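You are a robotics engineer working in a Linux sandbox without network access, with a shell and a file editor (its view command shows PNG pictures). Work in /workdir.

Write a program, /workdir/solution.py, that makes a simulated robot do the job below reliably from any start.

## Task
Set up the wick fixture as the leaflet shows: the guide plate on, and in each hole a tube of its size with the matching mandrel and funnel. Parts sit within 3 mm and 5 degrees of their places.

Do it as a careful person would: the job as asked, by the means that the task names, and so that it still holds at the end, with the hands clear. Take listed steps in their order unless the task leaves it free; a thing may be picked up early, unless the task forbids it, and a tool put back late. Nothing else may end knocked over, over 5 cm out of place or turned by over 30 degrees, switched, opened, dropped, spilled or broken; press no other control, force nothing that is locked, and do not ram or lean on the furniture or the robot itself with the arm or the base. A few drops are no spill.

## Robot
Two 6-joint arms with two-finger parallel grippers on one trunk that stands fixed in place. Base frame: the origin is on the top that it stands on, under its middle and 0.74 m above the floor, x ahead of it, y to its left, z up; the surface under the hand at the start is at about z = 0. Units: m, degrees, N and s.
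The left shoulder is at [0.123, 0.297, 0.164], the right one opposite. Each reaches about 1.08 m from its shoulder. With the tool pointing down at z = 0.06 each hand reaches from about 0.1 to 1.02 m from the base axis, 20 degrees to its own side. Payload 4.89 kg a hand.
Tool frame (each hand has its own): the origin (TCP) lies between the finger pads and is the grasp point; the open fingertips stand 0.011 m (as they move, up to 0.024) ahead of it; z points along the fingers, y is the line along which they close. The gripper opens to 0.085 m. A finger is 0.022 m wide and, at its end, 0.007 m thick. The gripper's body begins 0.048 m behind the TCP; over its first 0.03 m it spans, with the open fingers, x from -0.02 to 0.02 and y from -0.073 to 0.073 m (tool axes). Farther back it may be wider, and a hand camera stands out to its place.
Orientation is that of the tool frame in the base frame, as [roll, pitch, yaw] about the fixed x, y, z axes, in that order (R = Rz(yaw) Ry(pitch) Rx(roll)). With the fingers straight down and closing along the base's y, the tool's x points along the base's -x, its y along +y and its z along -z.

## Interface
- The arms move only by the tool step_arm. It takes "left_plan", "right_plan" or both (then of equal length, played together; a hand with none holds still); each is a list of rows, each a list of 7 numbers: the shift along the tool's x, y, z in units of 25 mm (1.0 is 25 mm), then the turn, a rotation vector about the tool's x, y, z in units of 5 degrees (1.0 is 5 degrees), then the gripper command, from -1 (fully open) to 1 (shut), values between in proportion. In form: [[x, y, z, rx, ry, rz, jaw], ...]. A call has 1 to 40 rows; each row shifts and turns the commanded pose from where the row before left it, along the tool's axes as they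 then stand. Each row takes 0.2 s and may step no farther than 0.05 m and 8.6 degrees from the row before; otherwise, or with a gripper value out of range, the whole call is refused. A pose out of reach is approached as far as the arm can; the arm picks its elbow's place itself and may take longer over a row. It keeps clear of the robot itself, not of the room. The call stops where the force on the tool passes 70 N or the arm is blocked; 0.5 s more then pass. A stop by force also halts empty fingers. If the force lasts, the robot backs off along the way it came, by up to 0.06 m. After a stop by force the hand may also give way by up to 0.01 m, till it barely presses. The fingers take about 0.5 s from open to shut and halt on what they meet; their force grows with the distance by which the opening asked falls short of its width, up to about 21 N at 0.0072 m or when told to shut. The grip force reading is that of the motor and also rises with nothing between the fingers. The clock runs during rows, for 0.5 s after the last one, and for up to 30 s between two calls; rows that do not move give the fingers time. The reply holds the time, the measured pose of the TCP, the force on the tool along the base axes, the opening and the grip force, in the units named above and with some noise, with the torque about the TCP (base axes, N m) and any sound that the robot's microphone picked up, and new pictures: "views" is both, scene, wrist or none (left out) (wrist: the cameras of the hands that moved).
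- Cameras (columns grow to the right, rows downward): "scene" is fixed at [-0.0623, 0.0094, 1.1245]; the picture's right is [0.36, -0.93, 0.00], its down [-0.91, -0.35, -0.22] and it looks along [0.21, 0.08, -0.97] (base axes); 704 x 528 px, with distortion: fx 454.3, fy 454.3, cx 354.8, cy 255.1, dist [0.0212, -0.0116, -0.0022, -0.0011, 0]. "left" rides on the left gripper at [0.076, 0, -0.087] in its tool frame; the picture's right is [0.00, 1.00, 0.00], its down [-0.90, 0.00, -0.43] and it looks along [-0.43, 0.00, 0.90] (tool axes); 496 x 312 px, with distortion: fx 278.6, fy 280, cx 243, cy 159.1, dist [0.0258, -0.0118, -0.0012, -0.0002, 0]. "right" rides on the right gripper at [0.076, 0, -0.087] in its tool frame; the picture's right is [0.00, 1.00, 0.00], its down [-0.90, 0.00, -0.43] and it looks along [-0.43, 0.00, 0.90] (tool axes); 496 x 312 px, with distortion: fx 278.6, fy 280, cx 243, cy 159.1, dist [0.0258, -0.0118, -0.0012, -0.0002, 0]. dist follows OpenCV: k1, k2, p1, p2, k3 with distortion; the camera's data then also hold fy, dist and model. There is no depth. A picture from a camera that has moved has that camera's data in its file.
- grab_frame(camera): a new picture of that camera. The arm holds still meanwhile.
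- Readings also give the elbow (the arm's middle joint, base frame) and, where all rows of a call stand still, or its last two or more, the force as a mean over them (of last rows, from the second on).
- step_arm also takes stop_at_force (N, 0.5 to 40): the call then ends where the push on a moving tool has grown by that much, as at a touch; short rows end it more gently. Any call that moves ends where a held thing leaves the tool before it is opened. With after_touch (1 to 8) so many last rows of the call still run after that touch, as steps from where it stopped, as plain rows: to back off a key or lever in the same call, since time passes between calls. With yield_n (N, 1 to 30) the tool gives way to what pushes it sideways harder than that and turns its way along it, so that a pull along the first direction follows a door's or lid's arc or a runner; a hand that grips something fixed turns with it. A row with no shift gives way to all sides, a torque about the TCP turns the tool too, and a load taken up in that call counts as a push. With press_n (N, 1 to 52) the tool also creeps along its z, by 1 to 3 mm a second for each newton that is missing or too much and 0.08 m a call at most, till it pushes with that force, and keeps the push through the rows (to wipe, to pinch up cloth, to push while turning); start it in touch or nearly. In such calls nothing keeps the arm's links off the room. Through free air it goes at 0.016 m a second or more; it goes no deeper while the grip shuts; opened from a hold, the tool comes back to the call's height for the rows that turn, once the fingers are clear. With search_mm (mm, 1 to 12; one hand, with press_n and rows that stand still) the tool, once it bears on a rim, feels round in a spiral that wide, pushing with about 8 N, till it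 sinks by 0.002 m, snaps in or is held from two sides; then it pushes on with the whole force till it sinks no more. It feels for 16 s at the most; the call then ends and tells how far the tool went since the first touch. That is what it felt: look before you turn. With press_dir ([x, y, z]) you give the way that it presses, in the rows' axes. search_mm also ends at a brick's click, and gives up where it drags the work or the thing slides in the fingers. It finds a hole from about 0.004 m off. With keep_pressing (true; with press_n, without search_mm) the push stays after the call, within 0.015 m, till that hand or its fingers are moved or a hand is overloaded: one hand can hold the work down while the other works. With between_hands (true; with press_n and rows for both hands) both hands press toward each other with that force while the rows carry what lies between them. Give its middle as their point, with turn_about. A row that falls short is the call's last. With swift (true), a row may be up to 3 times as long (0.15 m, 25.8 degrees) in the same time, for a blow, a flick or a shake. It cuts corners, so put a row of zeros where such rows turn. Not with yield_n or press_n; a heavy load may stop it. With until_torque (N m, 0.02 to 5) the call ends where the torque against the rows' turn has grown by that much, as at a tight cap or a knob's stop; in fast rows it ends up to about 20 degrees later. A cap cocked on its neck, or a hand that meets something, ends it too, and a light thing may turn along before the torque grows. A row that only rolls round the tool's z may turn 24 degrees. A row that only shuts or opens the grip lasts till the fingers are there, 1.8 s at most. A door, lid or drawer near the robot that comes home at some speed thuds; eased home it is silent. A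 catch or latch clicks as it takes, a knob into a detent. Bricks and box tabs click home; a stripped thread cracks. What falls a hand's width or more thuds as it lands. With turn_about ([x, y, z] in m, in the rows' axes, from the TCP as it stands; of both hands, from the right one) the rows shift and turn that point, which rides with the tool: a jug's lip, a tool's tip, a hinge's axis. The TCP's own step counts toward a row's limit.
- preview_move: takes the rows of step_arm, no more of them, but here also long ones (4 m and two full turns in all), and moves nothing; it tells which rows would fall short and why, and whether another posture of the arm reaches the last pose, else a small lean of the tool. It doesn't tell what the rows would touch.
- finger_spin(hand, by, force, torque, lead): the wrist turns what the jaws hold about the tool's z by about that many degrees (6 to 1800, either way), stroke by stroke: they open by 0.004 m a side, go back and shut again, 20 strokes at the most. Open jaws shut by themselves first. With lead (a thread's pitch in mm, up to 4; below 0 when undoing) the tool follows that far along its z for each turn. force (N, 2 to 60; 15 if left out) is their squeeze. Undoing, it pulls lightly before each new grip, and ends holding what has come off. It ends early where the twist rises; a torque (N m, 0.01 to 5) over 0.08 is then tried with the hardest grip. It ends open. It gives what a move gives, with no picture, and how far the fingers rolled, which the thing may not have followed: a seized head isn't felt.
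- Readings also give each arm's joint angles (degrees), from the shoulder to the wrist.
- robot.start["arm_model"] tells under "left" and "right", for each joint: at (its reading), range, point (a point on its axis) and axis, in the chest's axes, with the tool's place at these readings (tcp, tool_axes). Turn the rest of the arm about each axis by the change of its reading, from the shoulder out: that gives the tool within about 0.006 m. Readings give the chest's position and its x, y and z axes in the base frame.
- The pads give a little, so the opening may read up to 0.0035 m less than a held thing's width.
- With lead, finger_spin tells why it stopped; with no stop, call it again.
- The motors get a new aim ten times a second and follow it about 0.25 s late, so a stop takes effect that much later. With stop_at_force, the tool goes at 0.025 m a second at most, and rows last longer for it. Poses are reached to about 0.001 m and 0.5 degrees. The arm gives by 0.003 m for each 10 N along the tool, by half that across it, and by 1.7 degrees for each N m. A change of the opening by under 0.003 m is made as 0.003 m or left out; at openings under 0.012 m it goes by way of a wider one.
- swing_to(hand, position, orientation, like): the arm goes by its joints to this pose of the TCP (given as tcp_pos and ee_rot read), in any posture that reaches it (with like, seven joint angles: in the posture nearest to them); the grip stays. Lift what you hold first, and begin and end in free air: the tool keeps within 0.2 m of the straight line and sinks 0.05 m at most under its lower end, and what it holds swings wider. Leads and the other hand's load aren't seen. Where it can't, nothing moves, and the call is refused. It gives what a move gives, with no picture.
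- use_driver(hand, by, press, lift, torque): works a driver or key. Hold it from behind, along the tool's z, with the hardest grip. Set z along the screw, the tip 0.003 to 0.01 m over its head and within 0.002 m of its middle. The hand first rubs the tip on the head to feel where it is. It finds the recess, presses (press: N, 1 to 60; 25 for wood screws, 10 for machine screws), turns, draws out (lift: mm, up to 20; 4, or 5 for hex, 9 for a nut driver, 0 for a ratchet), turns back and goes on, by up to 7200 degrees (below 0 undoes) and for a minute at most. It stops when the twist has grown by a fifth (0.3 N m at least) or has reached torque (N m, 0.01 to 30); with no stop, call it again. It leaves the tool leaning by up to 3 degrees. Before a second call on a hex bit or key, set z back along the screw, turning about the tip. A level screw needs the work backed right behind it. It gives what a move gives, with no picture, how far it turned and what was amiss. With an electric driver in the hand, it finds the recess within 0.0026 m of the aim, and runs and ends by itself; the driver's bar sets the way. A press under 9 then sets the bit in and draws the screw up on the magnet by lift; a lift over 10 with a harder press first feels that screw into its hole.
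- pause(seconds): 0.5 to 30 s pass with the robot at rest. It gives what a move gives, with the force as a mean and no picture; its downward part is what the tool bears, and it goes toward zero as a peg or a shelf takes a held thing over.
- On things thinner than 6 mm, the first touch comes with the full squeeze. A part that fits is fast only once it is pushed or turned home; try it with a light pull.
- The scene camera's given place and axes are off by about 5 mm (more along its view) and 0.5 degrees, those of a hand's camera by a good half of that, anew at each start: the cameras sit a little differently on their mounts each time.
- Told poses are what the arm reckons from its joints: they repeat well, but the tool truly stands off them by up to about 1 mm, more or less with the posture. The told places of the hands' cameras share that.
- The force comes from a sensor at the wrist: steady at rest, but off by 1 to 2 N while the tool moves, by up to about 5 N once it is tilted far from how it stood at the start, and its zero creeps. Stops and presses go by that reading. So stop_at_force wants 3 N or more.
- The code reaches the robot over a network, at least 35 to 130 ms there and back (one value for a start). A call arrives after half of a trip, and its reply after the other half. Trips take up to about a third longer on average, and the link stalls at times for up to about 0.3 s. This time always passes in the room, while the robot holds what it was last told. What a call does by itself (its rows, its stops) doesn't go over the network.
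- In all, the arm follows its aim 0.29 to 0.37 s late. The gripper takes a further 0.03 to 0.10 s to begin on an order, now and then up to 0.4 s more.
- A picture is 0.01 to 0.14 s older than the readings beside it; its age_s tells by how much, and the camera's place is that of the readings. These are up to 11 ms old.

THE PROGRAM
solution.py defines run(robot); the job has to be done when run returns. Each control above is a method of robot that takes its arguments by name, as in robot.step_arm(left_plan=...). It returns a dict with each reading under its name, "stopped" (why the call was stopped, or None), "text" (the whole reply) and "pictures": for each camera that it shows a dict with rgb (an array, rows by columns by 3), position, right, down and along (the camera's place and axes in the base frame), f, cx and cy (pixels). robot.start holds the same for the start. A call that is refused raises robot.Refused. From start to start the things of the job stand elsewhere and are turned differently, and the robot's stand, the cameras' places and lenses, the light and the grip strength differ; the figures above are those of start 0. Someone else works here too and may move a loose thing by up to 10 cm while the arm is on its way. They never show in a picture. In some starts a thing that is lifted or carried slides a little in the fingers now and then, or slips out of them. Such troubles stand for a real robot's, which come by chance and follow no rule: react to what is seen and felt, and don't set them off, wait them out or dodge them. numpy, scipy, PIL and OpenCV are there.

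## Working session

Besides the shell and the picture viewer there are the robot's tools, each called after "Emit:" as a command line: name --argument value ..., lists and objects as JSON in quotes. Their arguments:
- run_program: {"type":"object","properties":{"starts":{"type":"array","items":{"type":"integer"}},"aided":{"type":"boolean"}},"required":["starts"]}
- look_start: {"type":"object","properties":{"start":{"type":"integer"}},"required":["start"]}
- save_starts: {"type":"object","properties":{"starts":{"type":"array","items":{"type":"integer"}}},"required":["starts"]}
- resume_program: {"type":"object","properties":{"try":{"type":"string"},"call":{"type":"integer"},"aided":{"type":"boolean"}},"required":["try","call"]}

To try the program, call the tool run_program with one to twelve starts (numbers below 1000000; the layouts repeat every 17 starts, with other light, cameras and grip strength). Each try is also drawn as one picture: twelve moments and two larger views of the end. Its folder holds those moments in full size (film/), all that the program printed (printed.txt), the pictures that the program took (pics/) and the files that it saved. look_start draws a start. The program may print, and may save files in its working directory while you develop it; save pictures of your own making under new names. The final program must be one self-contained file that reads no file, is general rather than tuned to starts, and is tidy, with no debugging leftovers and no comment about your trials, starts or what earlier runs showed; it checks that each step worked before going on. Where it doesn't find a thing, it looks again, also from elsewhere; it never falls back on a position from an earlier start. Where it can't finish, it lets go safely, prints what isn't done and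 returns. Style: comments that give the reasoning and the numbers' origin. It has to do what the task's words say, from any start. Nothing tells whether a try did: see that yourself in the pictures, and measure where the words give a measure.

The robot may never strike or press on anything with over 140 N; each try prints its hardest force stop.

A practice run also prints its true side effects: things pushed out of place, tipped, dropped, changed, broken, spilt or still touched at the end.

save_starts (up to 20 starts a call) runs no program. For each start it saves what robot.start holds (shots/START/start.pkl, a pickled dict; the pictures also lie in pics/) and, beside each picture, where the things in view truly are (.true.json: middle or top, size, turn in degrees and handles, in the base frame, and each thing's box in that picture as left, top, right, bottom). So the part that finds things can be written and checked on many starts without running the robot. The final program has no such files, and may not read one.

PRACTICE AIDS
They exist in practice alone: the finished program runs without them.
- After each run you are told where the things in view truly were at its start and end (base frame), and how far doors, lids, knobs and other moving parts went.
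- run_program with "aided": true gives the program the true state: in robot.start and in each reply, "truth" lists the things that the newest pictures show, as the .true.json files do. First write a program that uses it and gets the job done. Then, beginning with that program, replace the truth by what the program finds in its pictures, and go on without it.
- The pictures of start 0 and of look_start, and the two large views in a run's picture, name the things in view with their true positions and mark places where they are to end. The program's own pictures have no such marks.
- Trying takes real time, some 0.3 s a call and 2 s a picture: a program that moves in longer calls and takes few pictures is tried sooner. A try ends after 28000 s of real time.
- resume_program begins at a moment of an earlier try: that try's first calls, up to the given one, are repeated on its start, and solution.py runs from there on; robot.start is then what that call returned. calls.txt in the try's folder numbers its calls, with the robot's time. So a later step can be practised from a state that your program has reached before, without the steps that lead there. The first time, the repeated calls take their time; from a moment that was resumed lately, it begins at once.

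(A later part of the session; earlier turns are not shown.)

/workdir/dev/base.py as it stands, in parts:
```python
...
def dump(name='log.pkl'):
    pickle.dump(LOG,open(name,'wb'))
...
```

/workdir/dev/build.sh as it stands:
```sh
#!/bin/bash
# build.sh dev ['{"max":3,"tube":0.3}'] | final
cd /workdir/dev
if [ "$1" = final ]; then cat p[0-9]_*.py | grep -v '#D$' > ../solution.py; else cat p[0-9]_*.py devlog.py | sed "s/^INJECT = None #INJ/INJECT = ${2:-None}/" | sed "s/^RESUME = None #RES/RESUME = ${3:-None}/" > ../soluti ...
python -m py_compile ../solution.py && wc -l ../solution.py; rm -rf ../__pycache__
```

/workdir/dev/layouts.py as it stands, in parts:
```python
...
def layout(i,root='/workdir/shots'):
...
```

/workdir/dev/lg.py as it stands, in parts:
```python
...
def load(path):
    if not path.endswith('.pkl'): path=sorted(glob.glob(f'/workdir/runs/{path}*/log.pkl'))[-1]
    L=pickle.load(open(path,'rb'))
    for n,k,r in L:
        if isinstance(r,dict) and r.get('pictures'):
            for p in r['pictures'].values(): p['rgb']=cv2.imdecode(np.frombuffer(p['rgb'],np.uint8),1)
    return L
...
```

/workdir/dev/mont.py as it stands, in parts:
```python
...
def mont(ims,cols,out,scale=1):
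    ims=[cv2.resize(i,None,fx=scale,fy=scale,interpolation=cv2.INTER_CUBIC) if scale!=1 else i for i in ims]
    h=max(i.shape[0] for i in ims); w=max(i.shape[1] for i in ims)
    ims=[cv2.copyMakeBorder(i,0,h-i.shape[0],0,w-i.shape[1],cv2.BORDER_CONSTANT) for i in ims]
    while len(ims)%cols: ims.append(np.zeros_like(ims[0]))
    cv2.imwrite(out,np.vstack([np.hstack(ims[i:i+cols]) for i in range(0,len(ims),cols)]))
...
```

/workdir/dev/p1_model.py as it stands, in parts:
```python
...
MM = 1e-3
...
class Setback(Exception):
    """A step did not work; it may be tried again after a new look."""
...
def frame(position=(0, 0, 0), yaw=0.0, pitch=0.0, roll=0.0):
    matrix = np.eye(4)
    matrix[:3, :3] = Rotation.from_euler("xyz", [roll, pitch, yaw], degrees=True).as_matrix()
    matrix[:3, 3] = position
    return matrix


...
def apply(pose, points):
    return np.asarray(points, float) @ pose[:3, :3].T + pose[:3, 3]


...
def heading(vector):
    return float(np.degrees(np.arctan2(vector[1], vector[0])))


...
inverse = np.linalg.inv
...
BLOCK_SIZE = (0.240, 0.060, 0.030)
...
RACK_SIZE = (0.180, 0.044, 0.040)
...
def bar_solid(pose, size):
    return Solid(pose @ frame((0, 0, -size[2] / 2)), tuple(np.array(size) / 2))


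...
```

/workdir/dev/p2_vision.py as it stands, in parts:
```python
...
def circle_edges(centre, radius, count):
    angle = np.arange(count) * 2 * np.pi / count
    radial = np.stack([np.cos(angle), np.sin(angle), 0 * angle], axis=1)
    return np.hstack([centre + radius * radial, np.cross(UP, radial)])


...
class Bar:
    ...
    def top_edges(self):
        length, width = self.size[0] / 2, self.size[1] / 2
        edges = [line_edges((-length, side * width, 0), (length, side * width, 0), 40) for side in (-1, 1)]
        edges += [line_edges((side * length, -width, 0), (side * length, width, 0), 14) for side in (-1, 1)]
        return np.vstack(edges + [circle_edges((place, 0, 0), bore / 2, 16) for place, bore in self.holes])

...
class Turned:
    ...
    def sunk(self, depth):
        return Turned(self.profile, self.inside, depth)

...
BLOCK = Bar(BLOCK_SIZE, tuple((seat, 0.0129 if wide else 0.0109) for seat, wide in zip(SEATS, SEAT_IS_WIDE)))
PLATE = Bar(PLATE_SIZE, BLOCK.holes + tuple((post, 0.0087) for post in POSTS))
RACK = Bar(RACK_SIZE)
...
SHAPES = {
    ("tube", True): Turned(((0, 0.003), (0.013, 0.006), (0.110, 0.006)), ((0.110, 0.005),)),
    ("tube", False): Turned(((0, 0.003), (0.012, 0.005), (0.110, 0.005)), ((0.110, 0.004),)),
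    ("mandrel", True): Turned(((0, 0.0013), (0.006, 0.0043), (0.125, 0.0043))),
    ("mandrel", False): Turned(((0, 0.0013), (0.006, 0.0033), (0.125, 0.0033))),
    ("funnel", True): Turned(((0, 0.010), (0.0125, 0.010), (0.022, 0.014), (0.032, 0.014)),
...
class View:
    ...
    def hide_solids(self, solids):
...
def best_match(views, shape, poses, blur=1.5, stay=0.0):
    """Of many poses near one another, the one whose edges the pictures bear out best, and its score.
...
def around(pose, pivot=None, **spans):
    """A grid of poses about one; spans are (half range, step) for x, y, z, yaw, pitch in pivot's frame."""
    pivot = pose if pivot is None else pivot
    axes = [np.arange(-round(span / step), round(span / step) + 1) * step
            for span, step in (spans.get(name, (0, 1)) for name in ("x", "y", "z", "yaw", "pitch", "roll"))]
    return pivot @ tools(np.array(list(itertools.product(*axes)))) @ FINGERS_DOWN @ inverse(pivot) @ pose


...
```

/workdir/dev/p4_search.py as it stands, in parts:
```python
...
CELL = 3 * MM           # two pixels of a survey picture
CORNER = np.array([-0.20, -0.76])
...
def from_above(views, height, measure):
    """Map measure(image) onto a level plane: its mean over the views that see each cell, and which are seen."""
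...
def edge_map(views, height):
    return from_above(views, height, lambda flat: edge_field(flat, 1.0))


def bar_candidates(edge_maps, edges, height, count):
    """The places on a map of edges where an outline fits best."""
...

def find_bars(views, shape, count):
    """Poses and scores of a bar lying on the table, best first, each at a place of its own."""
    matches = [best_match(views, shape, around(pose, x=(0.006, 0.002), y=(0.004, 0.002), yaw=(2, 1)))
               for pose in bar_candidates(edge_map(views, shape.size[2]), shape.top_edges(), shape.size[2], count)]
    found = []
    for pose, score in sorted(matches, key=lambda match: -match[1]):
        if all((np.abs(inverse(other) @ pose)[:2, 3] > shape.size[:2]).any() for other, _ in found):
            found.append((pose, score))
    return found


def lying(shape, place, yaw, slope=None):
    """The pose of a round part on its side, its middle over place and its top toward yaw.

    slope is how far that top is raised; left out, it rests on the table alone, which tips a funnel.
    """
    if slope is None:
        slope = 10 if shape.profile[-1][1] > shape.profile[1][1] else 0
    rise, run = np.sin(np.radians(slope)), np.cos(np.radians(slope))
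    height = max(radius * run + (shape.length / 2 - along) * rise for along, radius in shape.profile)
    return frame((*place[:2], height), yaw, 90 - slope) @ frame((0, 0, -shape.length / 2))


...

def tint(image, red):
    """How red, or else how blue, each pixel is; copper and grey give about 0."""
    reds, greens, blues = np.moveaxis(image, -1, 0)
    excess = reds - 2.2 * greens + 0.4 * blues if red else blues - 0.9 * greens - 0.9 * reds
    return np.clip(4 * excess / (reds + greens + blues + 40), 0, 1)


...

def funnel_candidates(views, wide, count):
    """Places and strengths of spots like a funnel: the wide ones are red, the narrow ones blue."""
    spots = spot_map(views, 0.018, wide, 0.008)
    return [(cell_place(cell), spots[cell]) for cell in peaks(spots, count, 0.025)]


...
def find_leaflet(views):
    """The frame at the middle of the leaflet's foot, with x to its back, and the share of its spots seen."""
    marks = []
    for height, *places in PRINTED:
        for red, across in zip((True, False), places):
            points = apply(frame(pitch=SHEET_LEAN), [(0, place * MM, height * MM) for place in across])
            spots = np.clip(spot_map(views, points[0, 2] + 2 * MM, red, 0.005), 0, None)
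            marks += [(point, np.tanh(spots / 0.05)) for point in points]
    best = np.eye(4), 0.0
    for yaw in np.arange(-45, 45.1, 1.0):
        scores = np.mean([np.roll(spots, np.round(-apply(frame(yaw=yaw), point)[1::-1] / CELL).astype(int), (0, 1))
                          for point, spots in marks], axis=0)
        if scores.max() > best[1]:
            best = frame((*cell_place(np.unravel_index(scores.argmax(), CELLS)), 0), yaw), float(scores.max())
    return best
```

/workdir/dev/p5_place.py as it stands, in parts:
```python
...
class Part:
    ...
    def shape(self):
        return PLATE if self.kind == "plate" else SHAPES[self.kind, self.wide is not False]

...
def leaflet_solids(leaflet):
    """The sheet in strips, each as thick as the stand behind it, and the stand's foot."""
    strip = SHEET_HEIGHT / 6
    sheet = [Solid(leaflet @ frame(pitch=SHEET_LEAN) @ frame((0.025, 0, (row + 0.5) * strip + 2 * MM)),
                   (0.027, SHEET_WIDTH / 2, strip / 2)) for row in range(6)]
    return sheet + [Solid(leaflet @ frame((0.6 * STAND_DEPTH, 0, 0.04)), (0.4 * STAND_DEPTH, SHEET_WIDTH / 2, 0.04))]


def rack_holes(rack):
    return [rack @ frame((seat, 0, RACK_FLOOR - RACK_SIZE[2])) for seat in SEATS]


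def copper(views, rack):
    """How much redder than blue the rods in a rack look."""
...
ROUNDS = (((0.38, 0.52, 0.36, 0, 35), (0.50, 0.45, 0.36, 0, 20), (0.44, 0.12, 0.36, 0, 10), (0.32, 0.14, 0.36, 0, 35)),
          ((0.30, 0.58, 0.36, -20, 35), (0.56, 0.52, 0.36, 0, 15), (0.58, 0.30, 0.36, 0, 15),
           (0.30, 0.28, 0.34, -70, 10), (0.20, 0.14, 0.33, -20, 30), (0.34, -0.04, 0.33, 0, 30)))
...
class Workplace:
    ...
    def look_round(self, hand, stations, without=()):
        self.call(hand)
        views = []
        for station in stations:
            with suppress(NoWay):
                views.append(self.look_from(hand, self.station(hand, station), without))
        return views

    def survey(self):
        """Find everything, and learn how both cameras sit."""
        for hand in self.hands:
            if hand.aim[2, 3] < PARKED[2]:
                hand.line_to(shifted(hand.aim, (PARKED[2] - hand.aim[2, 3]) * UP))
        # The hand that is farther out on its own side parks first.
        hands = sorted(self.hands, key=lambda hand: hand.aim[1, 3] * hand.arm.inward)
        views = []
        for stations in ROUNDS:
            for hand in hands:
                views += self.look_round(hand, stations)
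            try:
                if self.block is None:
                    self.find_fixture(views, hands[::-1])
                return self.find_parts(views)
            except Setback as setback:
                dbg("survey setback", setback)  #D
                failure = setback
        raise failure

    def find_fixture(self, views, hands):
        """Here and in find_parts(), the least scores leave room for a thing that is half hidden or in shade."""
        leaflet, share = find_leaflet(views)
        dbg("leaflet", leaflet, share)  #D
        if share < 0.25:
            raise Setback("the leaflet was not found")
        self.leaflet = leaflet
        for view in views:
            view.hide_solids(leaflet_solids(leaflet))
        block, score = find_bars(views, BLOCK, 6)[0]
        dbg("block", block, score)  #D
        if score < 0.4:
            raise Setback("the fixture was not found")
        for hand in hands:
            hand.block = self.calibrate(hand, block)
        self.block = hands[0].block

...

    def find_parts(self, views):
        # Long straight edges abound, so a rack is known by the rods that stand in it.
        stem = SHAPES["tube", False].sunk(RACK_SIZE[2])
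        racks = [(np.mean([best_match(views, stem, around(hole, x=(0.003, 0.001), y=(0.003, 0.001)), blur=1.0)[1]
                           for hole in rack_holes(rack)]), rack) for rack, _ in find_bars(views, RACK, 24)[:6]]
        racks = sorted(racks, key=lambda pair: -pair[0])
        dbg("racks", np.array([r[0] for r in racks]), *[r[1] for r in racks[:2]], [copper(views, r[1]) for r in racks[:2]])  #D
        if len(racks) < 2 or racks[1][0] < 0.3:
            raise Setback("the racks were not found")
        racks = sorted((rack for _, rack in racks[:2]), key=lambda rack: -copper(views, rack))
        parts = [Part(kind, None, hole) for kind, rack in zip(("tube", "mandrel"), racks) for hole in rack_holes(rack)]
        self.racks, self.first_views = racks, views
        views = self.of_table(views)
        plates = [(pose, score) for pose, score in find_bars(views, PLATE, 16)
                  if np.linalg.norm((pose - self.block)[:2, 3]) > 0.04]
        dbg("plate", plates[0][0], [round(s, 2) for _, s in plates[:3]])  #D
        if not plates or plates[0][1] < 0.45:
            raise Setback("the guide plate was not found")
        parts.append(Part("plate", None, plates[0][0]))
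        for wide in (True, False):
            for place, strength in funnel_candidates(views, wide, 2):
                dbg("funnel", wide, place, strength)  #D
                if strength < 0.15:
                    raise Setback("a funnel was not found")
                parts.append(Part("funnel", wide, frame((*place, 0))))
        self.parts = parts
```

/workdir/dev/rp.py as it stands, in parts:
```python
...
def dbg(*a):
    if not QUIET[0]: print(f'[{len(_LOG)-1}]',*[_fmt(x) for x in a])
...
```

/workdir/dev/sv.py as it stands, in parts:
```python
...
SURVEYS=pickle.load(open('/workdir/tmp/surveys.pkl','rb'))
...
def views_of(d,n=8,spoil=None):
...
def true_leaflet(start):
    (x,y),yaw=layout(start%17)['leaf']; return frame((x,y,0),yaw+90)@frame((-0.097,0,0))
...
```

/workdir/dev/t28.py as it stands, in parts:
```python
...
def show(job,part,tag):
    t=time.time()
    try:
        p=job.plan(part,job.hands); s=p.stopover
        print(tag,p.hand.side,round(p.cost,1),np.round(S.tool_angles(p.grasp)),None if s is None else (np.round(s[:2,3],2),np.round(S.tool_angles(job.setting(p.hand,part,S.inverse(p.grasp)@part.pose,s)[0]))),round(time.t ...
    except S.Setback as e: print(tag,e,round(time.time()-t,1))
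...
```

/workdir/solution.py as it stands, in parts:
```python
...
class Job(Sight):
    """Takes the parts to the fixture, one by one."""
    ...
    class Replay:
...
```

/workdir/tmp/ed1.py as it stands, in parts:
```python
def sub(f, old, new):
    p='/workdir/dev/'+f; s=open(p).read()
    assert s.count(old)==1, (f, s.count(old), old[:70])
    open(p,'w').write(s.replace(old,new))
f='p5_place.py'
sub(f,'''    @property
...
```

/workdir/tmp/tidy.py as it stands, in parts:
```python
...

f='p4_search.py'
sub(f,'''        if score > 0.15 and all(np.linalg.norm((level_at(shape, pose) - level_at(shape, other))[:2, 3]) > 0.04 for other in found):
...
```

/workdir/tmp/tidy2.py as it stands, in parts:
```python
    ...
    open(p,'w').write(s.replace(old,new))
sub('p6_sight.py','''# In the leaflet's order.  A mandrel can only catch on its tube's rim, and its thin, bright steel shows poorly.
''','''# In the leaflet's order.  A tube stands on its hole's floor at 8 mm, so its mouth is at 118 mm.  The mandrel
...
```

```bash
cd /workdir/dev && python - <<'EOF'
p='p4_search.py'; s=open(p).read()
old=s[s.index('def tint(image, red):'):s.index('def funnel_candidates')]
new='''# How far from grey a colour has to be to count.  A funnel's is so deep that copper can be left out;
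# print is paler, and more so in bright light.
DEEP, PALE = 0.8, 0.2


def tint(image, red, least):
    """How red, or else how blue, each pixel is; what is greyer than least gives 0."""
    reds, greens, blues = np.moveaxis(image, -1, 0)
    excess = reds + 0.4 * blues - (1.4 + least) * greens if red else blues - (1 + least) * (greens + reds) / 2
    return np.clip(4 * excess / (reds + greens + blues + 40), 0, 1)


def spot_map(views, height, red, size, least):
    """Spots of a colour at a height, less their surroundings, so that a large coloured thing gives none."""
    colour, _ = from_above(views, height, lambda flat: tint(flat, red, least))
    return ndimage.gaussian_filter(colour, size / CELL) - 2 * ndimage.gaussian_filter(colour, 4 * size / CELL)


'''
s=s.replace(old,new)
s=s.replace("spot_map(views, 0.018, wide, 0.008)","spot_map(views, 0.018, wide, 0.008, DEEP)")
s=s.replace("""            spots = np.clip(spot_map(views, points[0, 2] + 2 * MM, red, 0.005), 0, None)
""","""            spots = np.clip(spot_map(views, points[0, 2] + 2 * MM, red, 0.005, PALE), 0, None)
            # A faint spot counts almost as much as a real funnel, so it is their number that tells.
""")
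open(p,'w').write(s)
p='p5_place.py'; s=open(p).read()
old=s[s.index('        leaflet, share = find_leaflet(views)'):s.index('        for hand in hands:\n            hand.block')]
new='''        block, score = find_bars(views, BLOCK, 12)[0]
        dbg("block", block, score)  #D
        if score < 0.4:
            raise Setback("the fixture was not found")
        if self.leaflet is None:
            leaflet, share = find_leaflet(views)
            dbg("leaflet", leaflet, share)  #D
            # The four real funnels could pass for four of its ten spots; and it stands behind the fixture.
            if share < 0.5 or apply(inverse(leaflet), block[:3, 3])[0] > 0:
                raise Setback("the leaflet was not found")
            self.leaflet = leaflet
            for view in views:
                view.hide_solids(leaflet_solids(leaflet))
'''
s=s.replace(old,new); open(p,'w').write(s)
EOF
grep -n "tint(\|spot_map(" p[0-9]_*.py
cat > t35.py <<'EOF'
exec(open('/workdir/dev/sv.py').read())
from multiprocessing import Pool
cv2.setNumThreads(1)
def pale(im):
    f=im.astype(np.float32); g=f.mean(-1,keepdims=True); f=g+0.8*(f-g)
    return np.clip(cv2.GaussianBlur(255*(f/255)**0.85*1.05,(0,0),0.6),0,255).astype(np.uint8)
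def dark(im):
    f=im.astype(np.float32)*np.array([0.72,0.65,0.58]); f+=np.random.default_rng(0).normal(0,3,f.shape)
    return np.clip(cv2.GaussianBlur(f,(0,0),0.6),0,255).astype(np.uint8)
SP={'plain':None,'pale':pale,'dark':dark}
def split(found,true,tol=0.012):
    t=[max([s for p,s in found if np.linalg.norm(p-q)<tol],default=0) for q in true]
    f=max([s for p,s in found if min(np.linalg.norm(p-q) for q in true)>=tol],default=0)
    return min(t),f
def one(a):
    s,sp=a; V=views_of(SURVEYS[s][0],8,SP[sp]); Ly=layout(s%17); X,Y=Ly['X0'],Ly['Yc']; o={}
    B=find_bars(V,BLOCK,12); o['block']=split([(p[:2,3],c) for p,c in B],[np.array((X-0.06,Y))]); block=B[0][0]
    leaf,share=find_leaflet(V); e=inverse(true_leaflet(s))@leaf
    o['leaf']=(share,np.linalg.norm(e[:2,3])); o['leafyaw']=(-apply(inverse(leaf),block[:3,3])[0],abs(heading(e[:2,0])))
    for v in V: v.hide_solids(leaflet_solids(leaf))
    stem=SHAPES["tube",False].sunk(RACK_SIZE[2])
    R=sorted([(np.mean([best_match(V,stem,around(h,x=(0.003,0.001),y=(0.003,0.001)),blur=1.0)[1] for h in rack_holes(r)]),r) for r,_ in find_bars(V,RACK,24)[:6]],key=lambda p:-p[0])
    o['racks']=split([(r[:2,3],c) for c,r in R],[np.array((X,Y+0.28)),np.array((X,Y-0.28))])
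    rk=sorted([r for _,r in R[:2]],key=lambda r:-r[1,3]); o['copper']=(copper(V,rk[0]),copper(V,rk[1]))
    for v in V: v.hide_solids([bar_solid(block,BLOCK_SIZE)]+[bar_solid(r,RACK_SIZE) for r in rk])
    o['plate']=split([(p[:2,3],c) for p,c in find_bars(V,PLATE,16) if np.linalg.norm((p-block)[:2,3])>0.04],[np.array(Ly['plate'][0])])
    for w in (True,False):
        T=[np.array(c) for c,ww in Ly['funnels'] if ww==w]; F=funnel_candidates(V,w,4)
        o['red' if w else 'blue']=split(F,T) if len(T)==2 else (F[1][1],F[2][1])
    return a,o
if __name__=='__main__':
    jobs=[(s,sp) for sp in sys.argv[1].split(',') for s in sorted(SURVEYS) if s>=int(sys.argv[2])]
    R=dict(Pool(2).map(one,jobs,1)); pickle.dump(R,open('/workdir/tmp/margins_'+sys.argv[1]+'.pkl','wb'))
    for sp in sys.argv[1].split(','):
        S=[s for s,q in R if q==sp]; print('==',sp,len(S))
        for k in R[S[0],sp]:
            A=np.array([R[s,sp][k] for s in S]); m=A[:,0]-A[:,1]
            print(f'{k:8} true med {np.median(A[:,0]):.2f} lowest',[(S[i],round(float(A[i,0]),2)) for i in np.argsort(A[:,0])[:3]],f'other max {A[:,1].max():.3f} least margin',[(S[i],round(float(m[i]),2)) for i in np.argsort(m)[:2]])
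EOF
time timeout 575 python t35.py plain 0
```

```text
p4_search.py:162:def tint(image, red, least):
p4_search.py:169:def spot_map(views, height, red, size, least):
p4_search.py:171:    colour, _ = from_above(views, height, lambda flat: tint(flat, red, least))
p4_search.py:177:    spots = spot_map(views, 0.018, wide, 0.008, DEEP)
p4_search.py:191:            spots = np.clip(spot_map(views, points[0, 2] + 2 * MM, red, 0.005, PALE), 0, None)
== plain 72
block    true med 0.77 lowest [(64, 0.51), (52, 0.53), (72, 0.55)] other max 0.575 least margin [(64, -0.05), (52, 0.01)]
leaf     true med 0.98 lowest [(77, 0.8), (83, 0.83), (43, 0.85)] other max 0.007 least margin [(77, 0.8), (83, 0.83)]
leafyaw  true med 0.14 lowest [(64, -0.2), (92, 0.12), (94, 0.12)] other max 2.000 least margin [(32, -1.84), (64, -1.2)]
racks    true med 0.54 lowest [(68, 0.46), (42, 0.46), (34, 0.46)] other max 0.361 least margin [(81, 0.19), (58, 0.22)]
copper   true med 0.24 lowest [(56, 0.18), (51, 0.19), (75, 0.19)] other max 0.114 least margin [(34, 0.15), (56, 0.15)]
plate    true med 0.66 lowest [(43, 0.47), (34, 0.48), (53, 0.49)] other max 0.450 least margin [(43, 0.07), (34, 0.08)]
red      true med 0.40 lowest [(45, 0.0), (72, 0.24), (89, 0.26)] other max 0.547 least margin [(45, -0.55), (34, 0.18)]
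blue     true med 0.39 lowest [(37, 0.0), (55, 0.0), (85, 0.0)] other max 0.503 least margin [(37, -0.5), (85, -0.46)]
real	4m38.884s
user	8m57.157s
sys	0m10.055s
```

```bash
cd /workdir/dev && python - <<'EOF'
p='p5_place.py'; s=open(p).read()
old=s[s.index('        block, score = find_bars(views, BLOCK, 12)[0]'):s.index('        for hand in hands:\n            hand.block')]
new='''        # The leaflet comes first, as its straight edges could pass for the block.
        if self.leaflet is None:
            leaflet, share = find_leaflet(views)
            dbg("leaflet", leaflet, share)  #D
            if share < 0.5:     # the four real funnels could pass for four of its ten spots
                raise Setback("the leaflet was not found")
            self.leaflet = leaflet
            for view in views:
                view.hide_solids(leaflet_solids(leaflet))
        block, score = find_bars(views, BLOCK, 6)[0]
        dbg("block", block, score)  #D
        if score < 0.4:
            raise Setback("the fixture was not found")
'''
s=s.replace(old,new); open(p,'w').write(s)
p='t35.py'; s=open(p).read()
a="    B=find_bars(V,BLOCK,12); o['block']=split([(p[:2,3],c) for p,c in B],[np.array((X-0.06,Y))]); block=B[0][0]\n"
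s=s.replace(a,'').replace("; o['leafyaw']=(-apply(inverse(leaf),block[:3,3])[0],abs(heading(e[:2,0])))","")
s=s.replace("    stem=",a.replace('BLOCK,12','BLOCK,6')+"    stem=")
s=s.replace("        o['red' if w else 'blue']=","        if len(T)==2 and split(F,T)[0]==0: print(s,sp,w,T,[(np.round(p,3).tolist(),round(float(c),2)) for p,c in F])\n        o['red' if w else 'blue']=")
open(p,'w').write(s)
EOF
time timeout 578 python t35.py pale,dark 43
```

```text
45 pale True [array([ 0.059, -0.067]), array([ 0.358, -0.062])] [([0.046, -0.067], 0.5), ([0.352, -0.061], 0.24), ([0.316, 0.35], 0.01), ([0.358, 0.494], 0.01)]
70 pale False [array([ 0.07 , -0.048]), array([ 0.441, -0.255])] [([0.448, -0.265], 0.33), ([0.067, -0.049], 0.31), ([0.439, -0.241], 0.0), ([0.388, 0.746], 0.0)]
45 dark True [array([ 0.059, -0.067]), array([ 0.358, -0.062])] [([0.046, -0.067], 0.55), ([0.355, -0.061], 0.34), ([0.316, 0.35], 0.01), ([0.358, 0.494], 0.01)]
55 dark False [array([0.103, 0.117]), array([ 0.31 , -0.362])] [([0.091, 0.119], 0.33), ([0.304, -0.364], 0.28), ([-0.2, -0.76], 0.0), ([-0.173, -0.76], 0.0)]
== pale 57
leaf     true med 0.88 lowest [(77, 0.6), (83, 0.63), (43, 0.66)] other max 0.007 least margin [(77, 0.6), (83, 0.63)]
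block    true med 0.74 lowest [(64, 0.49), (52, 0.52), (72, 0.53)] other max 0.568 least margin [(64, -0.06), (52, 0.0)]
racks    true med 0.53 lowest [(68, 0.43), (61, 0.44), (89, 0.44)] other max 0.326 least margin [(81, 0.19), (58, 0.22)]
copper   true med 0.17 lowest [(56, 0.12), (75, 0.13), (51, 0.13)] other max 0.068 least margin [(56, 0.1), (55, 0.11)]
plate    true med 0.62 lowest [(43, 0.0), (53, 0.46), (70, 0.48)] other max 0.469 least margin [(43, -0.45), (60, 0.05)]
red      true med 0.28 lowest [(43, 0.0), (45, 0.0), (77, 0.0)] other max 0.502 least margin [(45, -0.5), (77, -0.4)]
blue     true med 0.22 lowest [(43, 0.0), (55, 0.0), (70, 0.0)] other max 0.329 least margin [(70, -0.33), (85, -0.24)]
== dark 57
leaf     true med 0.87 lowest [(83, 0.64), (77, 0.65), (43, 0.67)] other max 0.007 least margin [(77, 0.64), (83, 0.64)]
block    true med 0.75 lowest [(64, 0.49), (52, 0.53), (72, 0.54)] other max 0.574 least margin [(64, -0.06), (52, 0.01)]
racks    true med 0.54 lowest [(68, 0.45), (61, 0.46), (89, 0.47)] other max 0.325 least margin [(81, 0.2), (58, 0.22)]
copper   true med 0.28 lowest [(51, 0.21), (56, 0.22), (78, 0.23)] other max 0.135 least margin [(68, 0.13), (56, 0.14)]
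plate    true med 0.64 lowest [(43, 0.0), (53, 0.47), (70, 0.49)] other max 0.468 least margin [(43, -0.46), (60, 0.06)]
red      true med 0.41 lowest [(45, 0.0), (72, 0.25), (89, 0.28)] other max 0.550 least margin [(45, -0.55), (85, 0.23)]
blue     true med 0.31 lowest [(55, 0.0), (85, 0.0), (68, 0.21)] other max 0.362 least margin [(85, -0.36), (55, -0.33)]
real	6m57.879s
user	13m30.946s
sys	0m13.921s
```

```bash
cd /workdir/dev && cat > t36.py <<'EOF'
exec(open('/workdir/dev/t35.py').read().split("def one(a)")[0])
R=pickle.load(open('/workdir/tmp/margins_pale,dark.pkl','rb'))
print('block',sorted([(round(o['block'][0]-o['block'][1],2),s) for (s,sp),o in R.items() if sp=='dark'])[:10])
print('plate',sorted([(round(o['plate'][0]-o['plate'][1],2),s) for (s,sp),o in R.items() if sp=='pale'])[:10])
ims=[]
for s in (64,52,43,60):
    V=views_of(SURVEYS[s][0],8,None); Ly=layout(s%17); print(s,SURVEYS[s],Ly['X0']-0.06,Ly['Yc'],Ly['plate'])
    leaf,_=find_leaflet(V)
    for v in V: v.hide_solids(leaflet_solids(leaf))
    B=find_bars(V,BLOCK,6); print('  block',[(show(p),round(c,2)) for p,c in B[:3]])
    X,Y=Ly['X0'],Ly['Yc']
    W=copy.deepcopy(V)
    for v in W: v.hide_solids([bar_solid(frame((X-0.06,Y,0.03),90),BLOCK_SIZE)]+[bar_solid(frame((X,Y+d,0.04),90),RACK_SIZE) for d in (0.28,-0.28)])
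    P=find_bars(W,PLATE,16); print('  plate',[(show(p),round(c,2)) for p,c in P[:3]])
    im=np.stack([from_above(V,0.02,lambda f:f[...,c])[0] for c in (2,1,0)],-1)
    im=np.ascontiguousarray(np.clip(255*(im/255)**0.8,0,255).astype(np.uint8))
    for L_,col in ((B[:2],(0,0,255)),(P[:2],(0,255,0))):
        for p,c in L_:
            q=((p[:2,3]-CORNER)/CELL).astype(int); cv2.circle(im,tuple(map(int,q)),4,col,1)
    ims.append(np.ascontiguousarray(im.transpose(1,0,2)[::-1,::-1]))
mont(ims,2,'/workdir/tmp/m.png',1.25)
EOF
python t36.py; grep -h " block " ../runs/*_start64/debug.txt ../runs/*_start52/debug.txt
```

```text
block [(-0.06, 64), (0.01, 52), (0.1, 56), (0.11, 98), (0.12, 81), (0.2, 59), (0.21, 93), (0.23, 58), (0.24, 44), (0.25, 68)]
plate [(-0.45, 43), (0.05, 60), (0.1, 52), (0.1, 77), (0.11, 53), (0.11, 70), (0.11, 86), (0.15, 98), (0.17, 58), (0.17, 72)]
64 ['033_start64'] 0.34 0.07 ([0.193, 0.368], -72.0)
  block [('[740.93, -489.07, 30.0] ypr [88.0, -0.0, 0.0]', 0.56), ('[338.0, 71.0, 30.0] ypr [91.0, -0.0, 0.0]', 0.51), ('[737.42, 389.12, 30.0] ypr [87.0, -0.0, 0.0]', 0.49)]
  plate [('[189.38, 369.9, 10.0] ypr [108.0, -0.0, -0.0]', 0.64), ('[742.0, -490.0, 10.0] ypr [89.0, -0.0, 0.0]', 0.43), ('[356.0, 67.0, 10.0] ypr [91.0, -0.0, 0.0]', 0.42)]
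52 ['018_start52'] 0.34 -0.03 ([0.173, 0.247], 133.0)
  block [('[340.0, -31.0, 30.0] ypr [91.0, -0.0, 0.0]', 0.53), ('[738.0, -514.07, 30.0] ypr [88.0, -0.0, 0.0]', 0.52)]
  plate [('[169.0, 248.0, 10.0] ypr [132.0, -0.0, 0.0]', 0.55), ('[354.0, -28.14, 10.0] ypr [90.0, -0.0, 0.0]', 0.43), ('[739.0, 527.0, 10.0] ypr [90.0, -0.0, 0.0]', 0.41)]
43 ['014_start43', '016_start43', '017_start43'] 0.19 0.02 ([0.05, 0.255], -40.0)
  block [('[184.0, 17.0, 30.0] ypr [91.0, -0.0, 0.0]', 0.67), ('[49.0, 248.0, 30.0] ypr [138.0, -0.0, 0.0]', 0.33)]
  plate [('[43.0, 251.0, 10.0] ypr [138.0, -0.0, 0.0]', 0.47), ('[205.0, 17.0, 10.0] ypr [90.0, -0.0, 0.0]', 0.46), ('[581.0, 127.0, 10.0] ypr [90.0, -0.0, 0.0]', 0.4)]
60 ['021_start60'] 0.19 0.02 ([0.05, 0.255], -40.0)
  block [('[187.0, 23.0, 30.0] ypr [90.0, -0.0, 0.0]', 0.76), ('[53.47, 243.29, 30.0] ypr [139.0, -0.0, 0.0]', 0.4)]
  plate [('[44.53, 258.71, 10.0] ypr [140.0, -0.0, 0.0]', 0.55), ('[206.14, 18.93, 10.0] ypr [90.0, -0.0, 0.0]', 0.48), ('[593.0, 167.14, 10.0] ypr [90.0, -0.0, 0.0]', 0.45)]
[30 t25] block [338.0,71.0,30.0][91.0,-0.0,0.0] 0.5067
[28 t24] block [340.0,-31.0,30.0][91.0,-0.0,0.0] 0.5281
```

View /workdir/tmp/m.png

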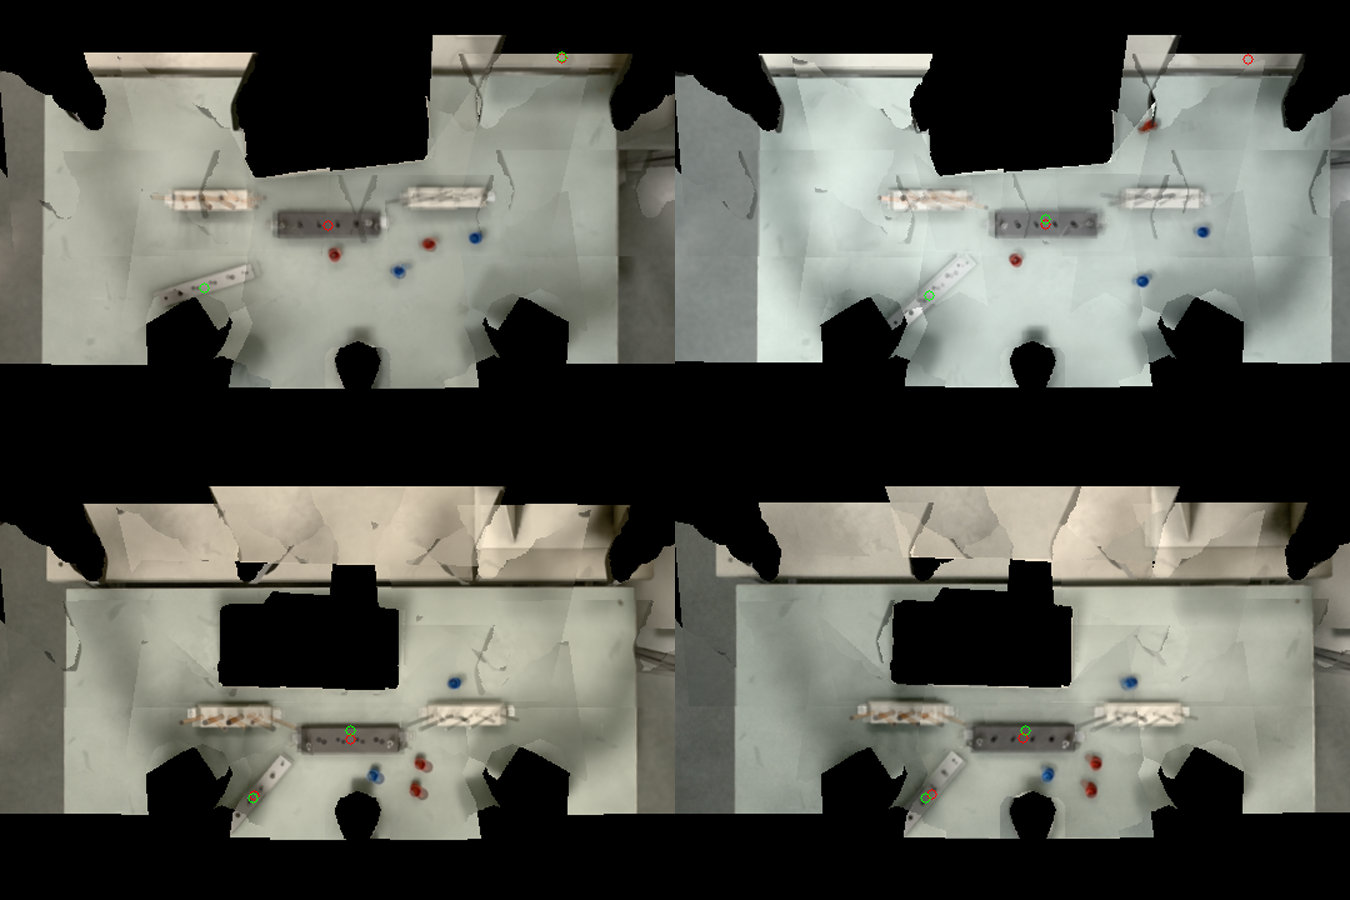

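```bash
cd /workdir/dev && cat > t37.py <<'EOF'
exec(open('/workdir/dev/t35.py').read().split("def one(a)")[0])
class Holes:
    def __init__(s,bar): s.e=np.vstack([circle_edges((p,0,0),b/2,16) for p,b in bar.holes])
    def edges(s,eye): return s.e
def scores(V,shape,pose,c):
    g=around(pose,x=(0.006,0.001),y=(0.006,0.001),yaw=(1,1))
    a=sorted(best_match([v],shape,g)[1] for v in V); h=sorted(best_match([v],Holes(shape),g,blur=1.0)[1] for v in V)
    return np.array([c,a[-1],np.mean(a[-2:]),h[-1],np.mean(h[-2:]),(c+h[-1])/2])
def one(a):
    s,sp=a; V=views_of(SURVEYS[s][0],8,SP[sp]); Ly=layout(s%17); X,Y=Ly['X0'],Ly['Yc']; o={}
    for v in V: v.hide_solids(leaflet_solids(true_leaflet(s)))
    def sep(F,t,shape):
        T=[(np.linalg.norm(p[:2,3]-t)<0.015,scores(V,shape,p,c)) for p,c in F[:5]]
        return np.max([x for k,x in T if k]+[np.zeros(6)],0),np.max([x for k,x in T if not k]+[np.zeros(6)],0)
    o['block']=sep(find_bars(V,BLOCK,6),(X-0.06,Y),BLOCK)
    for v in V: v.hide_solids([bar_solid(frame((X-0.06,Y,0.03),90),BLOCK_SIZE)]+[bar_solid(frame((X,Y+d,0.04),90),RACK_SIZE) for d in (0.28,-0.28)])
    o['plate']=sep([(p,c) for p,c in find_bars(V,PLATE,16) if np.linalg.norm(p[:2,3]-(X-0.06,Y))>0.04],Ly['plate'][0],PLATE)
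    return a,o
if __name__=='__main__':
    jobs=[(s,'pale') for s in (64,52,56,98,81,59,93,58,44,68,43,60,77,53,70,86,72,34,97,90,91,83,85,88)]
    R=dict(Pool(2).map(one,jobs,1)); S=[a[0] for a in R]
    for k in ('block','plate'):
        A=np.array([o[k] for o in R.values()])
        for j,n in enumerate(('pooled','best view','two views','holes best','holes two','pooled+holes')):
            m=A[:,0,j]-A[:,1,j]; print(k,f'{n:13} true min {np.sort(A[:,0,j])[:3].round(2)} med {np.median(A[:,0,j]):.2f} false max {A[:,1,j].max():.2f}',[(S[i],round(float(m[i]),2)) for i in np.argsort(m)[:3]])
EOF
time timeout 578 python t37.py
```

```text
block pooled        true min [0.49 0.52 0.53] med 0.67 false max 0.57 [(64, -0.06), (52, 0.0), (34, 0.08)]
block best view     true min [0.8  0.81 0.82] med 0.90 false max 0.54 [(64, 0.27), (59, 0.34), (81, 0.34)]
block two views     true min [0.78 0.78 0.81] med 0.88 false max 0.41 [(64, 0.44), (60, 0.47), (53, 0.48)]
block holes best    true min [0.95 0.95 0.95] med 0.97 false max 0.94 [(44, 0.03), (60, 0.09), (43, 0.14)]
block holes two     true min [0.85 0.87 0.94] med 0.96 false max 0.91 [(44, 0.05), (53, 0.41), (60, 0.44)]
block pooled+holes  true min [0.72 0.73 0.74] med 0.82 false max 0.64 [(44, 0.14), (60, 0.23), (43, 0.25)]
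plate pooled        true min [0.45 0.46 0.46] med 0.58 false max 0.47 [(60, 0.05), (43, 0.06), (34, 0.07)]
plate best view     true min [0.66 0.71 0.71] med 0.78 false max 0.51 [(86, 0.27), (77, 0.3), (64, 0.3)]
plate two views     true min [0.56 0.59 0.63] med 0.73 false max 0.41 [(70, 0.24), (53, 0.28), (43, 0.3)]
plate holes best    true min [0.8  0.87 0.88] med 0.91 false max 0.28 [(34, 0.61), (81, 0.63), (58, 0.66)]
plate holes two     true min [0.53 0.59 0.74] med 0.89 false max 0.18 [(70, 0.44), (53, 0.48), (34, 0.63)]
plate pooled+holes  true min [0.63 0.66 0.69] med 0.74 false max 0.29 [(34, 0.34), (43, 0.41), (60, 0.44)]
real	1m3.993s
user	2m0.960s
sys	0m5.365s
```

```bash
cd /workdir/dev && python - <<'EOF'
p='p4_search.py'; s=open(p).read()
old=s[s.index('def find_bars(views, shape, count):'):s.index('def lying(')]
new='''def find_bars(views, shape):
    """Poses and scores of a bar lying on the table, best first, each at a place of its own."""
    def score(pose):
        # The cameras' errors set the pictures some millimetres apart, which blurs holes and ends but not a long
        # edge like the table's.  So each picture is matched on its own, and the best two count.
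        grid = around(pose, x=(0.006, 0.0015), y=(0.006, 0.0015), yaw=(1, 1))
        return float(np.mean(sorted(best_match([view], shape, grid)[1] for view in views)[-2:]))

    matches = [best_match(views, shape, around(pose, x=(0.006, 0.002), y=(0.004, 0.002), yaw=(2, 1)))
               for pose in bar_candidates(edge_map(views, shape.size[2]), shape.top_edges(), shape.size[2], 24)]
    found = []
    for pose, _ in sorted(matches, key=lambda match: -match[1]):
        if all((np.abs(inverse(other) @ pose)[:2, 3] > shape.size[:2]).any() for other in found):
            found.append(pose)
    return sorted(((pose, score(pose)) for pose in found), key=lambda match: -match[1])


'''
s=s.replace(old,new); open(p,'w').write(s)
import re
for p in ('p5_place.py','p6_sight.py','t35.py'):
    s=open(p).read(); s=re.sub(r'(BLOCK|RACK|PLATE), ?(6|16|24)\)',r'\1)',s); open(p,'w').write(s)
p='t35.py'; s=open(p).read()
s=s.replace("        if len(T)==2 and split(F,T)[0]==0: print(s,sp,w,T,[(np.round(p,3).tolist(),round(float(c),2)) for p,c in F])\n","")
s=s.replace("split(F,T) if len(T)==2 else (F[1][1],F[2][1])","split(F,T,0.025) if len(T)==2 else (F[1][1],F[2][1])").replace("tol=0.012","tol=0.015")
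open(p,'w').write(s)
EOF
grep -n "find_bars" p[0-9]_*.py; (python t35.py plain,pale 0 > ../tmp/t35.out 2>&1; cat ../tmp/t35.out)
```

```text
p4_search.py:62:def find_bars(views, shape):
p5_place.py:268:        block, score = find_bars(views, BLOCK)[0]
p5_place.py:309:                           for hole in rack_holes(rack)]), rack) for rack, _ in find_bars(views, RACK)[:6]]
p5_place.py:318:        plates = [(pose, score) for pose, score in find_bars(views, PLATE)
p6_sight.py:188:            return [pose for pose, score in find_bars(self.of_table(views), PLATE)[:3] if score > 0.3]
Still running in the background as job /tmp/bash_jobs.1000/82d871ab5f25 (pid 10762).
```

View /workdir/runs/042_start95/film.png

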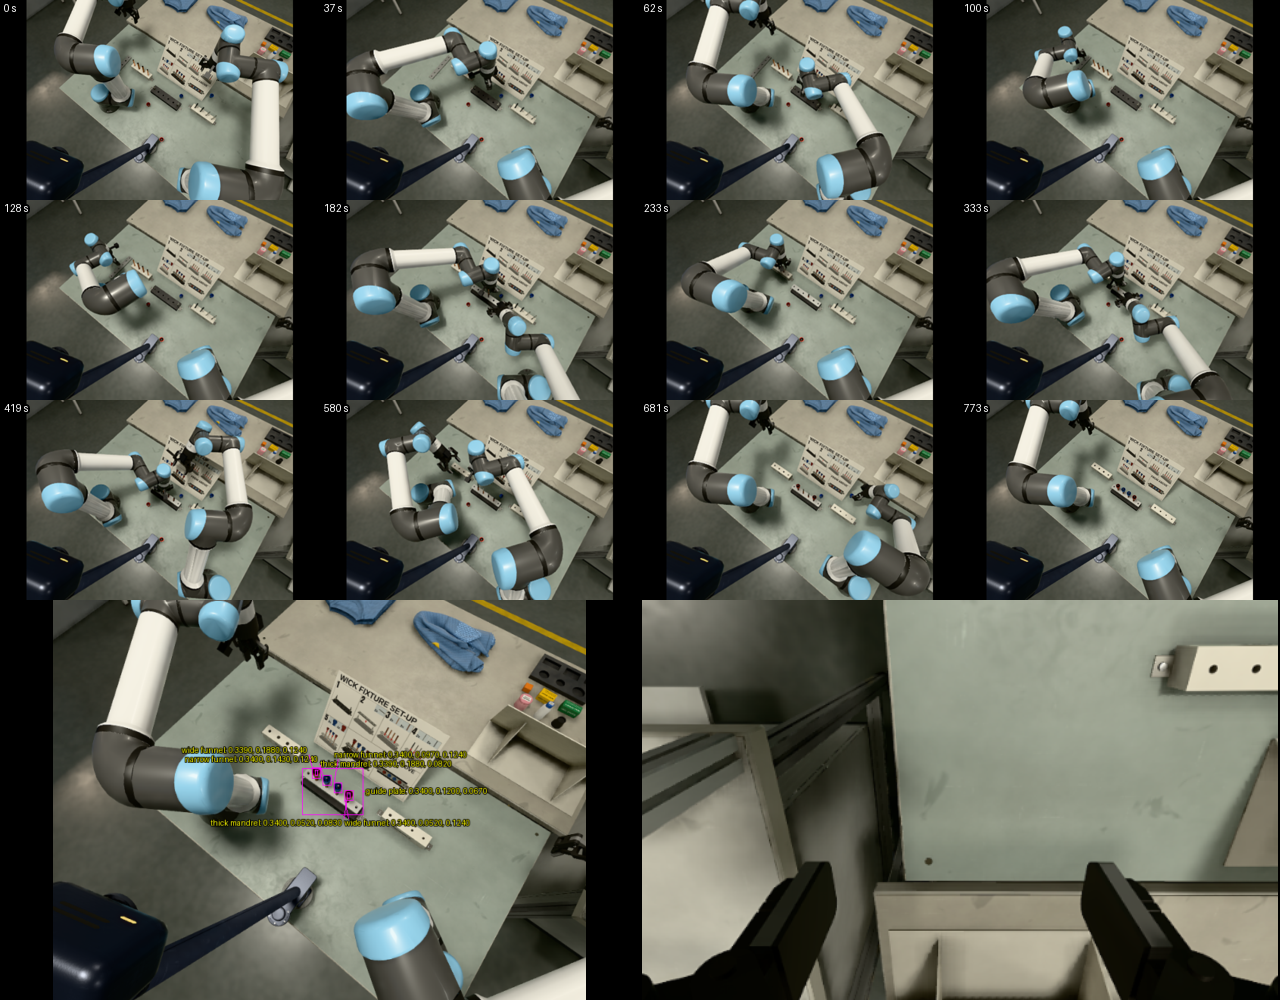

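```bash
cat /workdir/tmp/t35.out
```

```text
== plain 72
leaf     true med 0.98 lowest [(77, 0.8), (83, 0.83), (43, 0.85)] other max 0.007 least margin [(77, 0.8), (83, 0.83)]
block    true med 0.90 lowest [(64, 0.8), (87, 0.82), (53, 0.82)] other max 0.496 least margin [(53, 0.33), (36, 0.35)]
racks    true med 0.54 lowest [(68, 0.46), (42, 0.46), (34, 0.46)] other max 0.333 least margin [(81, 0.19), (58, 0.22)]
copper   true med 0.24 lowest [(56, 0.18), (51, 0.19), (75, 0.19)] other max 0.114 least margin [(34, 0.15), (56, 0.15)]
plate    true med 0.77 lowest [(70, 0.58), (36, 0.59), (53, 0.61)] other max 0.427 least margin [(70, 0.2), (36, 0.23)]
red      true med 0.40 lowest [(72, 0.24), (89, 0.26), (55, 0.27)] other max 0.102 least margin [(34, 0.18), (85, 0.21)]
blue     true med 0.39 lowest [(61, 0.29), (68, 0.3), (83, 0.31)] other max 0.108 least margin [(42, 0.21), (34, 0.25)]
== pale 72
leaf     true med 0.88 lowest [(77, 0.6), (83, 0.63), (31, 0.64)] other max 0.007 least margin [(77, 0.6), (31, 0.63)]
block    true med 0.88 lowest [(64, 0.78), (36, 0.79), (87, 0.79)] other max 0.492 least margin [(53, 0.3), (36, 0.33)]
racks    true med 0.53 lowest [(68, 0.43), (42, 0.43), (61, 0.44)] other max 0.326 least margin [(81, 0.19), (58, 0.22)]
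copper   true med 0.17 lowest [(56, 0.12), (75, 0.13), (51, 0.13)] other max 0.083 least margin [(56, 0.1), (34, 0.1)]
plate    true med 0.74 lowest [(70, 0.56), (36, 0.57), (53, 0.59)] other max 0.410 least margin [(70, 0.18), (36, 0.21)]
red      true med 0.30 lowest [(55, 0.18), (72, 0.19), (34, 0.2)] other max 0.124 least margin [(34, 0.07), (85, 0.14)]
blue     true med 0.22 lowest [(68, 0.13), (83, 0.14), (34, 0.15)] other max 0.047 least margin [(34, 0.1), (68, 0.1)]
```

```bash
cd /workdir/dev && python - <<'EOF'
p='p5_place.py'; s=open(p).read()
def rep(a,b):
    global s
    assert s.count(a)==1,a; s=s.replace(a,b)
rep("""        for stations in ROUNDS:
            for hand in hands:
                views += self.look_round(hand, stations)
""","""        # The least scores lie between what a thing and what its nearest likeness give.  A doubtful find calls for
        # the second round; after that, less has to do for a thing in shade, and the close looks will test it.
        for stations, strictness in zip(ROUNDS, (1.0, 0.7)):
            for hand in hands:
                views += self.look_round(hand, stations)
""")
rep("self.find_fixture(views, hands[::-1])","self.find_fixture(views, hands[::-1], strictness)")
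rep("return self.find_parts(views)","return self.find_parts(views, strictness)")
rep('''    def find_fixture(self, views, hands):
        """Here and in find_parts(), the least scores leave room for a thing that is half hidden or in shade."""
''','''    def find_fixture(self, views, hands, strictness):
''')
rep("if share < 0.5:     # the four real funnels could pass for four of its ten spots","if share < 0.7 * strictness:        # the real funnels could pass for four of its ten spots")
rep("        if score < 0.4:\n","        if score < 0.65 * strictness:\n")
rep("def find_parts(self, views):","def find_parts(self, views, strictness):")
rep("racks[1][0] < 0.3:","racks[1][0] < 0.4 * strictness:")
rep("plates[0][1] < 0.45:","plates[0][1] < 0.5 * strictness:")
rep("strength < 0.15:","strength < 0.15 * strictness:")
open(p,'w').write(s)
EOF
cat > t38.py <<'EOF'
exec(open('/workdir/dev/sv.py').read())
# the failed try's own pictures, first round and both rounds
for n,strict in ((8,1.0),(20,0.7)):
    job=Job(Replay(lg.load('043_start97'))); job.calibrate=lambda hand,block: block
    V=views_of('042_start97',n); job.find_fixture(V,job.hands,strict); job.find_parts(V,strict)
EOF
python t38.py; cd .. ; dev/build.sh dev; sed -i 's/zip(ROUNDS, (1.0, 0.7))/zip(ROUNDS, (9.0, 0.7))/' solution.py; grep -c "(9.0, 0.7)" solution.py
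```

```text
[0] leaflet [448.0,-76.0,0.0][-1.0,0.0,0.0] 0.9495
[0] block [289.0,-76.0,30.0][91.0,-0.0,0.0] 0.9143
[0] racks [0.6633,0.4779,0.1012,0.0536,0.0144,0.0027] [349.1,204.0,40.0][91.0,-0.0,0.0] [349.0,-358.0,40.0][90.0,-0.0,0.0] [0.2078712284564972, 0.014524758793413639]
[0] plate [128.1,189.7,10.0][56.0,-0.0,0.0] [0.77, 0.36, 0.33]
[0] funnel True [0.16,-0.166] 0.4804
[0] funnel True [0.151,-0.034] 0.4693
[0] funnel False [0.37,-0.205] 0.4066
[0] funnel False [0.232,-0.118] 0.4056
[0] leaflet [448.0,-76.0,0.0][-1.0,0.0,0.0] 0.9157
[0] block [291.0,-76.0,30.0][90.0,-0.0,0.0] 0.9258
[0] racks [0.4598,0.4431,0.1145,0.0594,0.0168,0.0039] [349.0,-358.0,40.0][90.0,-0.0,0.0] [349.0,206.0,40.0][91.0,-0.0,0.0] [0.014969198033213615, 0.21326036751270294]
[0] plate [130.0,188.0,10.0][56.0,-0.0,0.0] [0.81, 0.35, 0.34]
[0] funnel True [0.163,-0.166] 0.4311
[0] funnel True [0.151,-0.034] 0.3867
[0] funnel False [0.373,-0.205] 0.3954
[0] funnel False [0.232,-0.118] 0.3794
2122 ../solution.py
1
```

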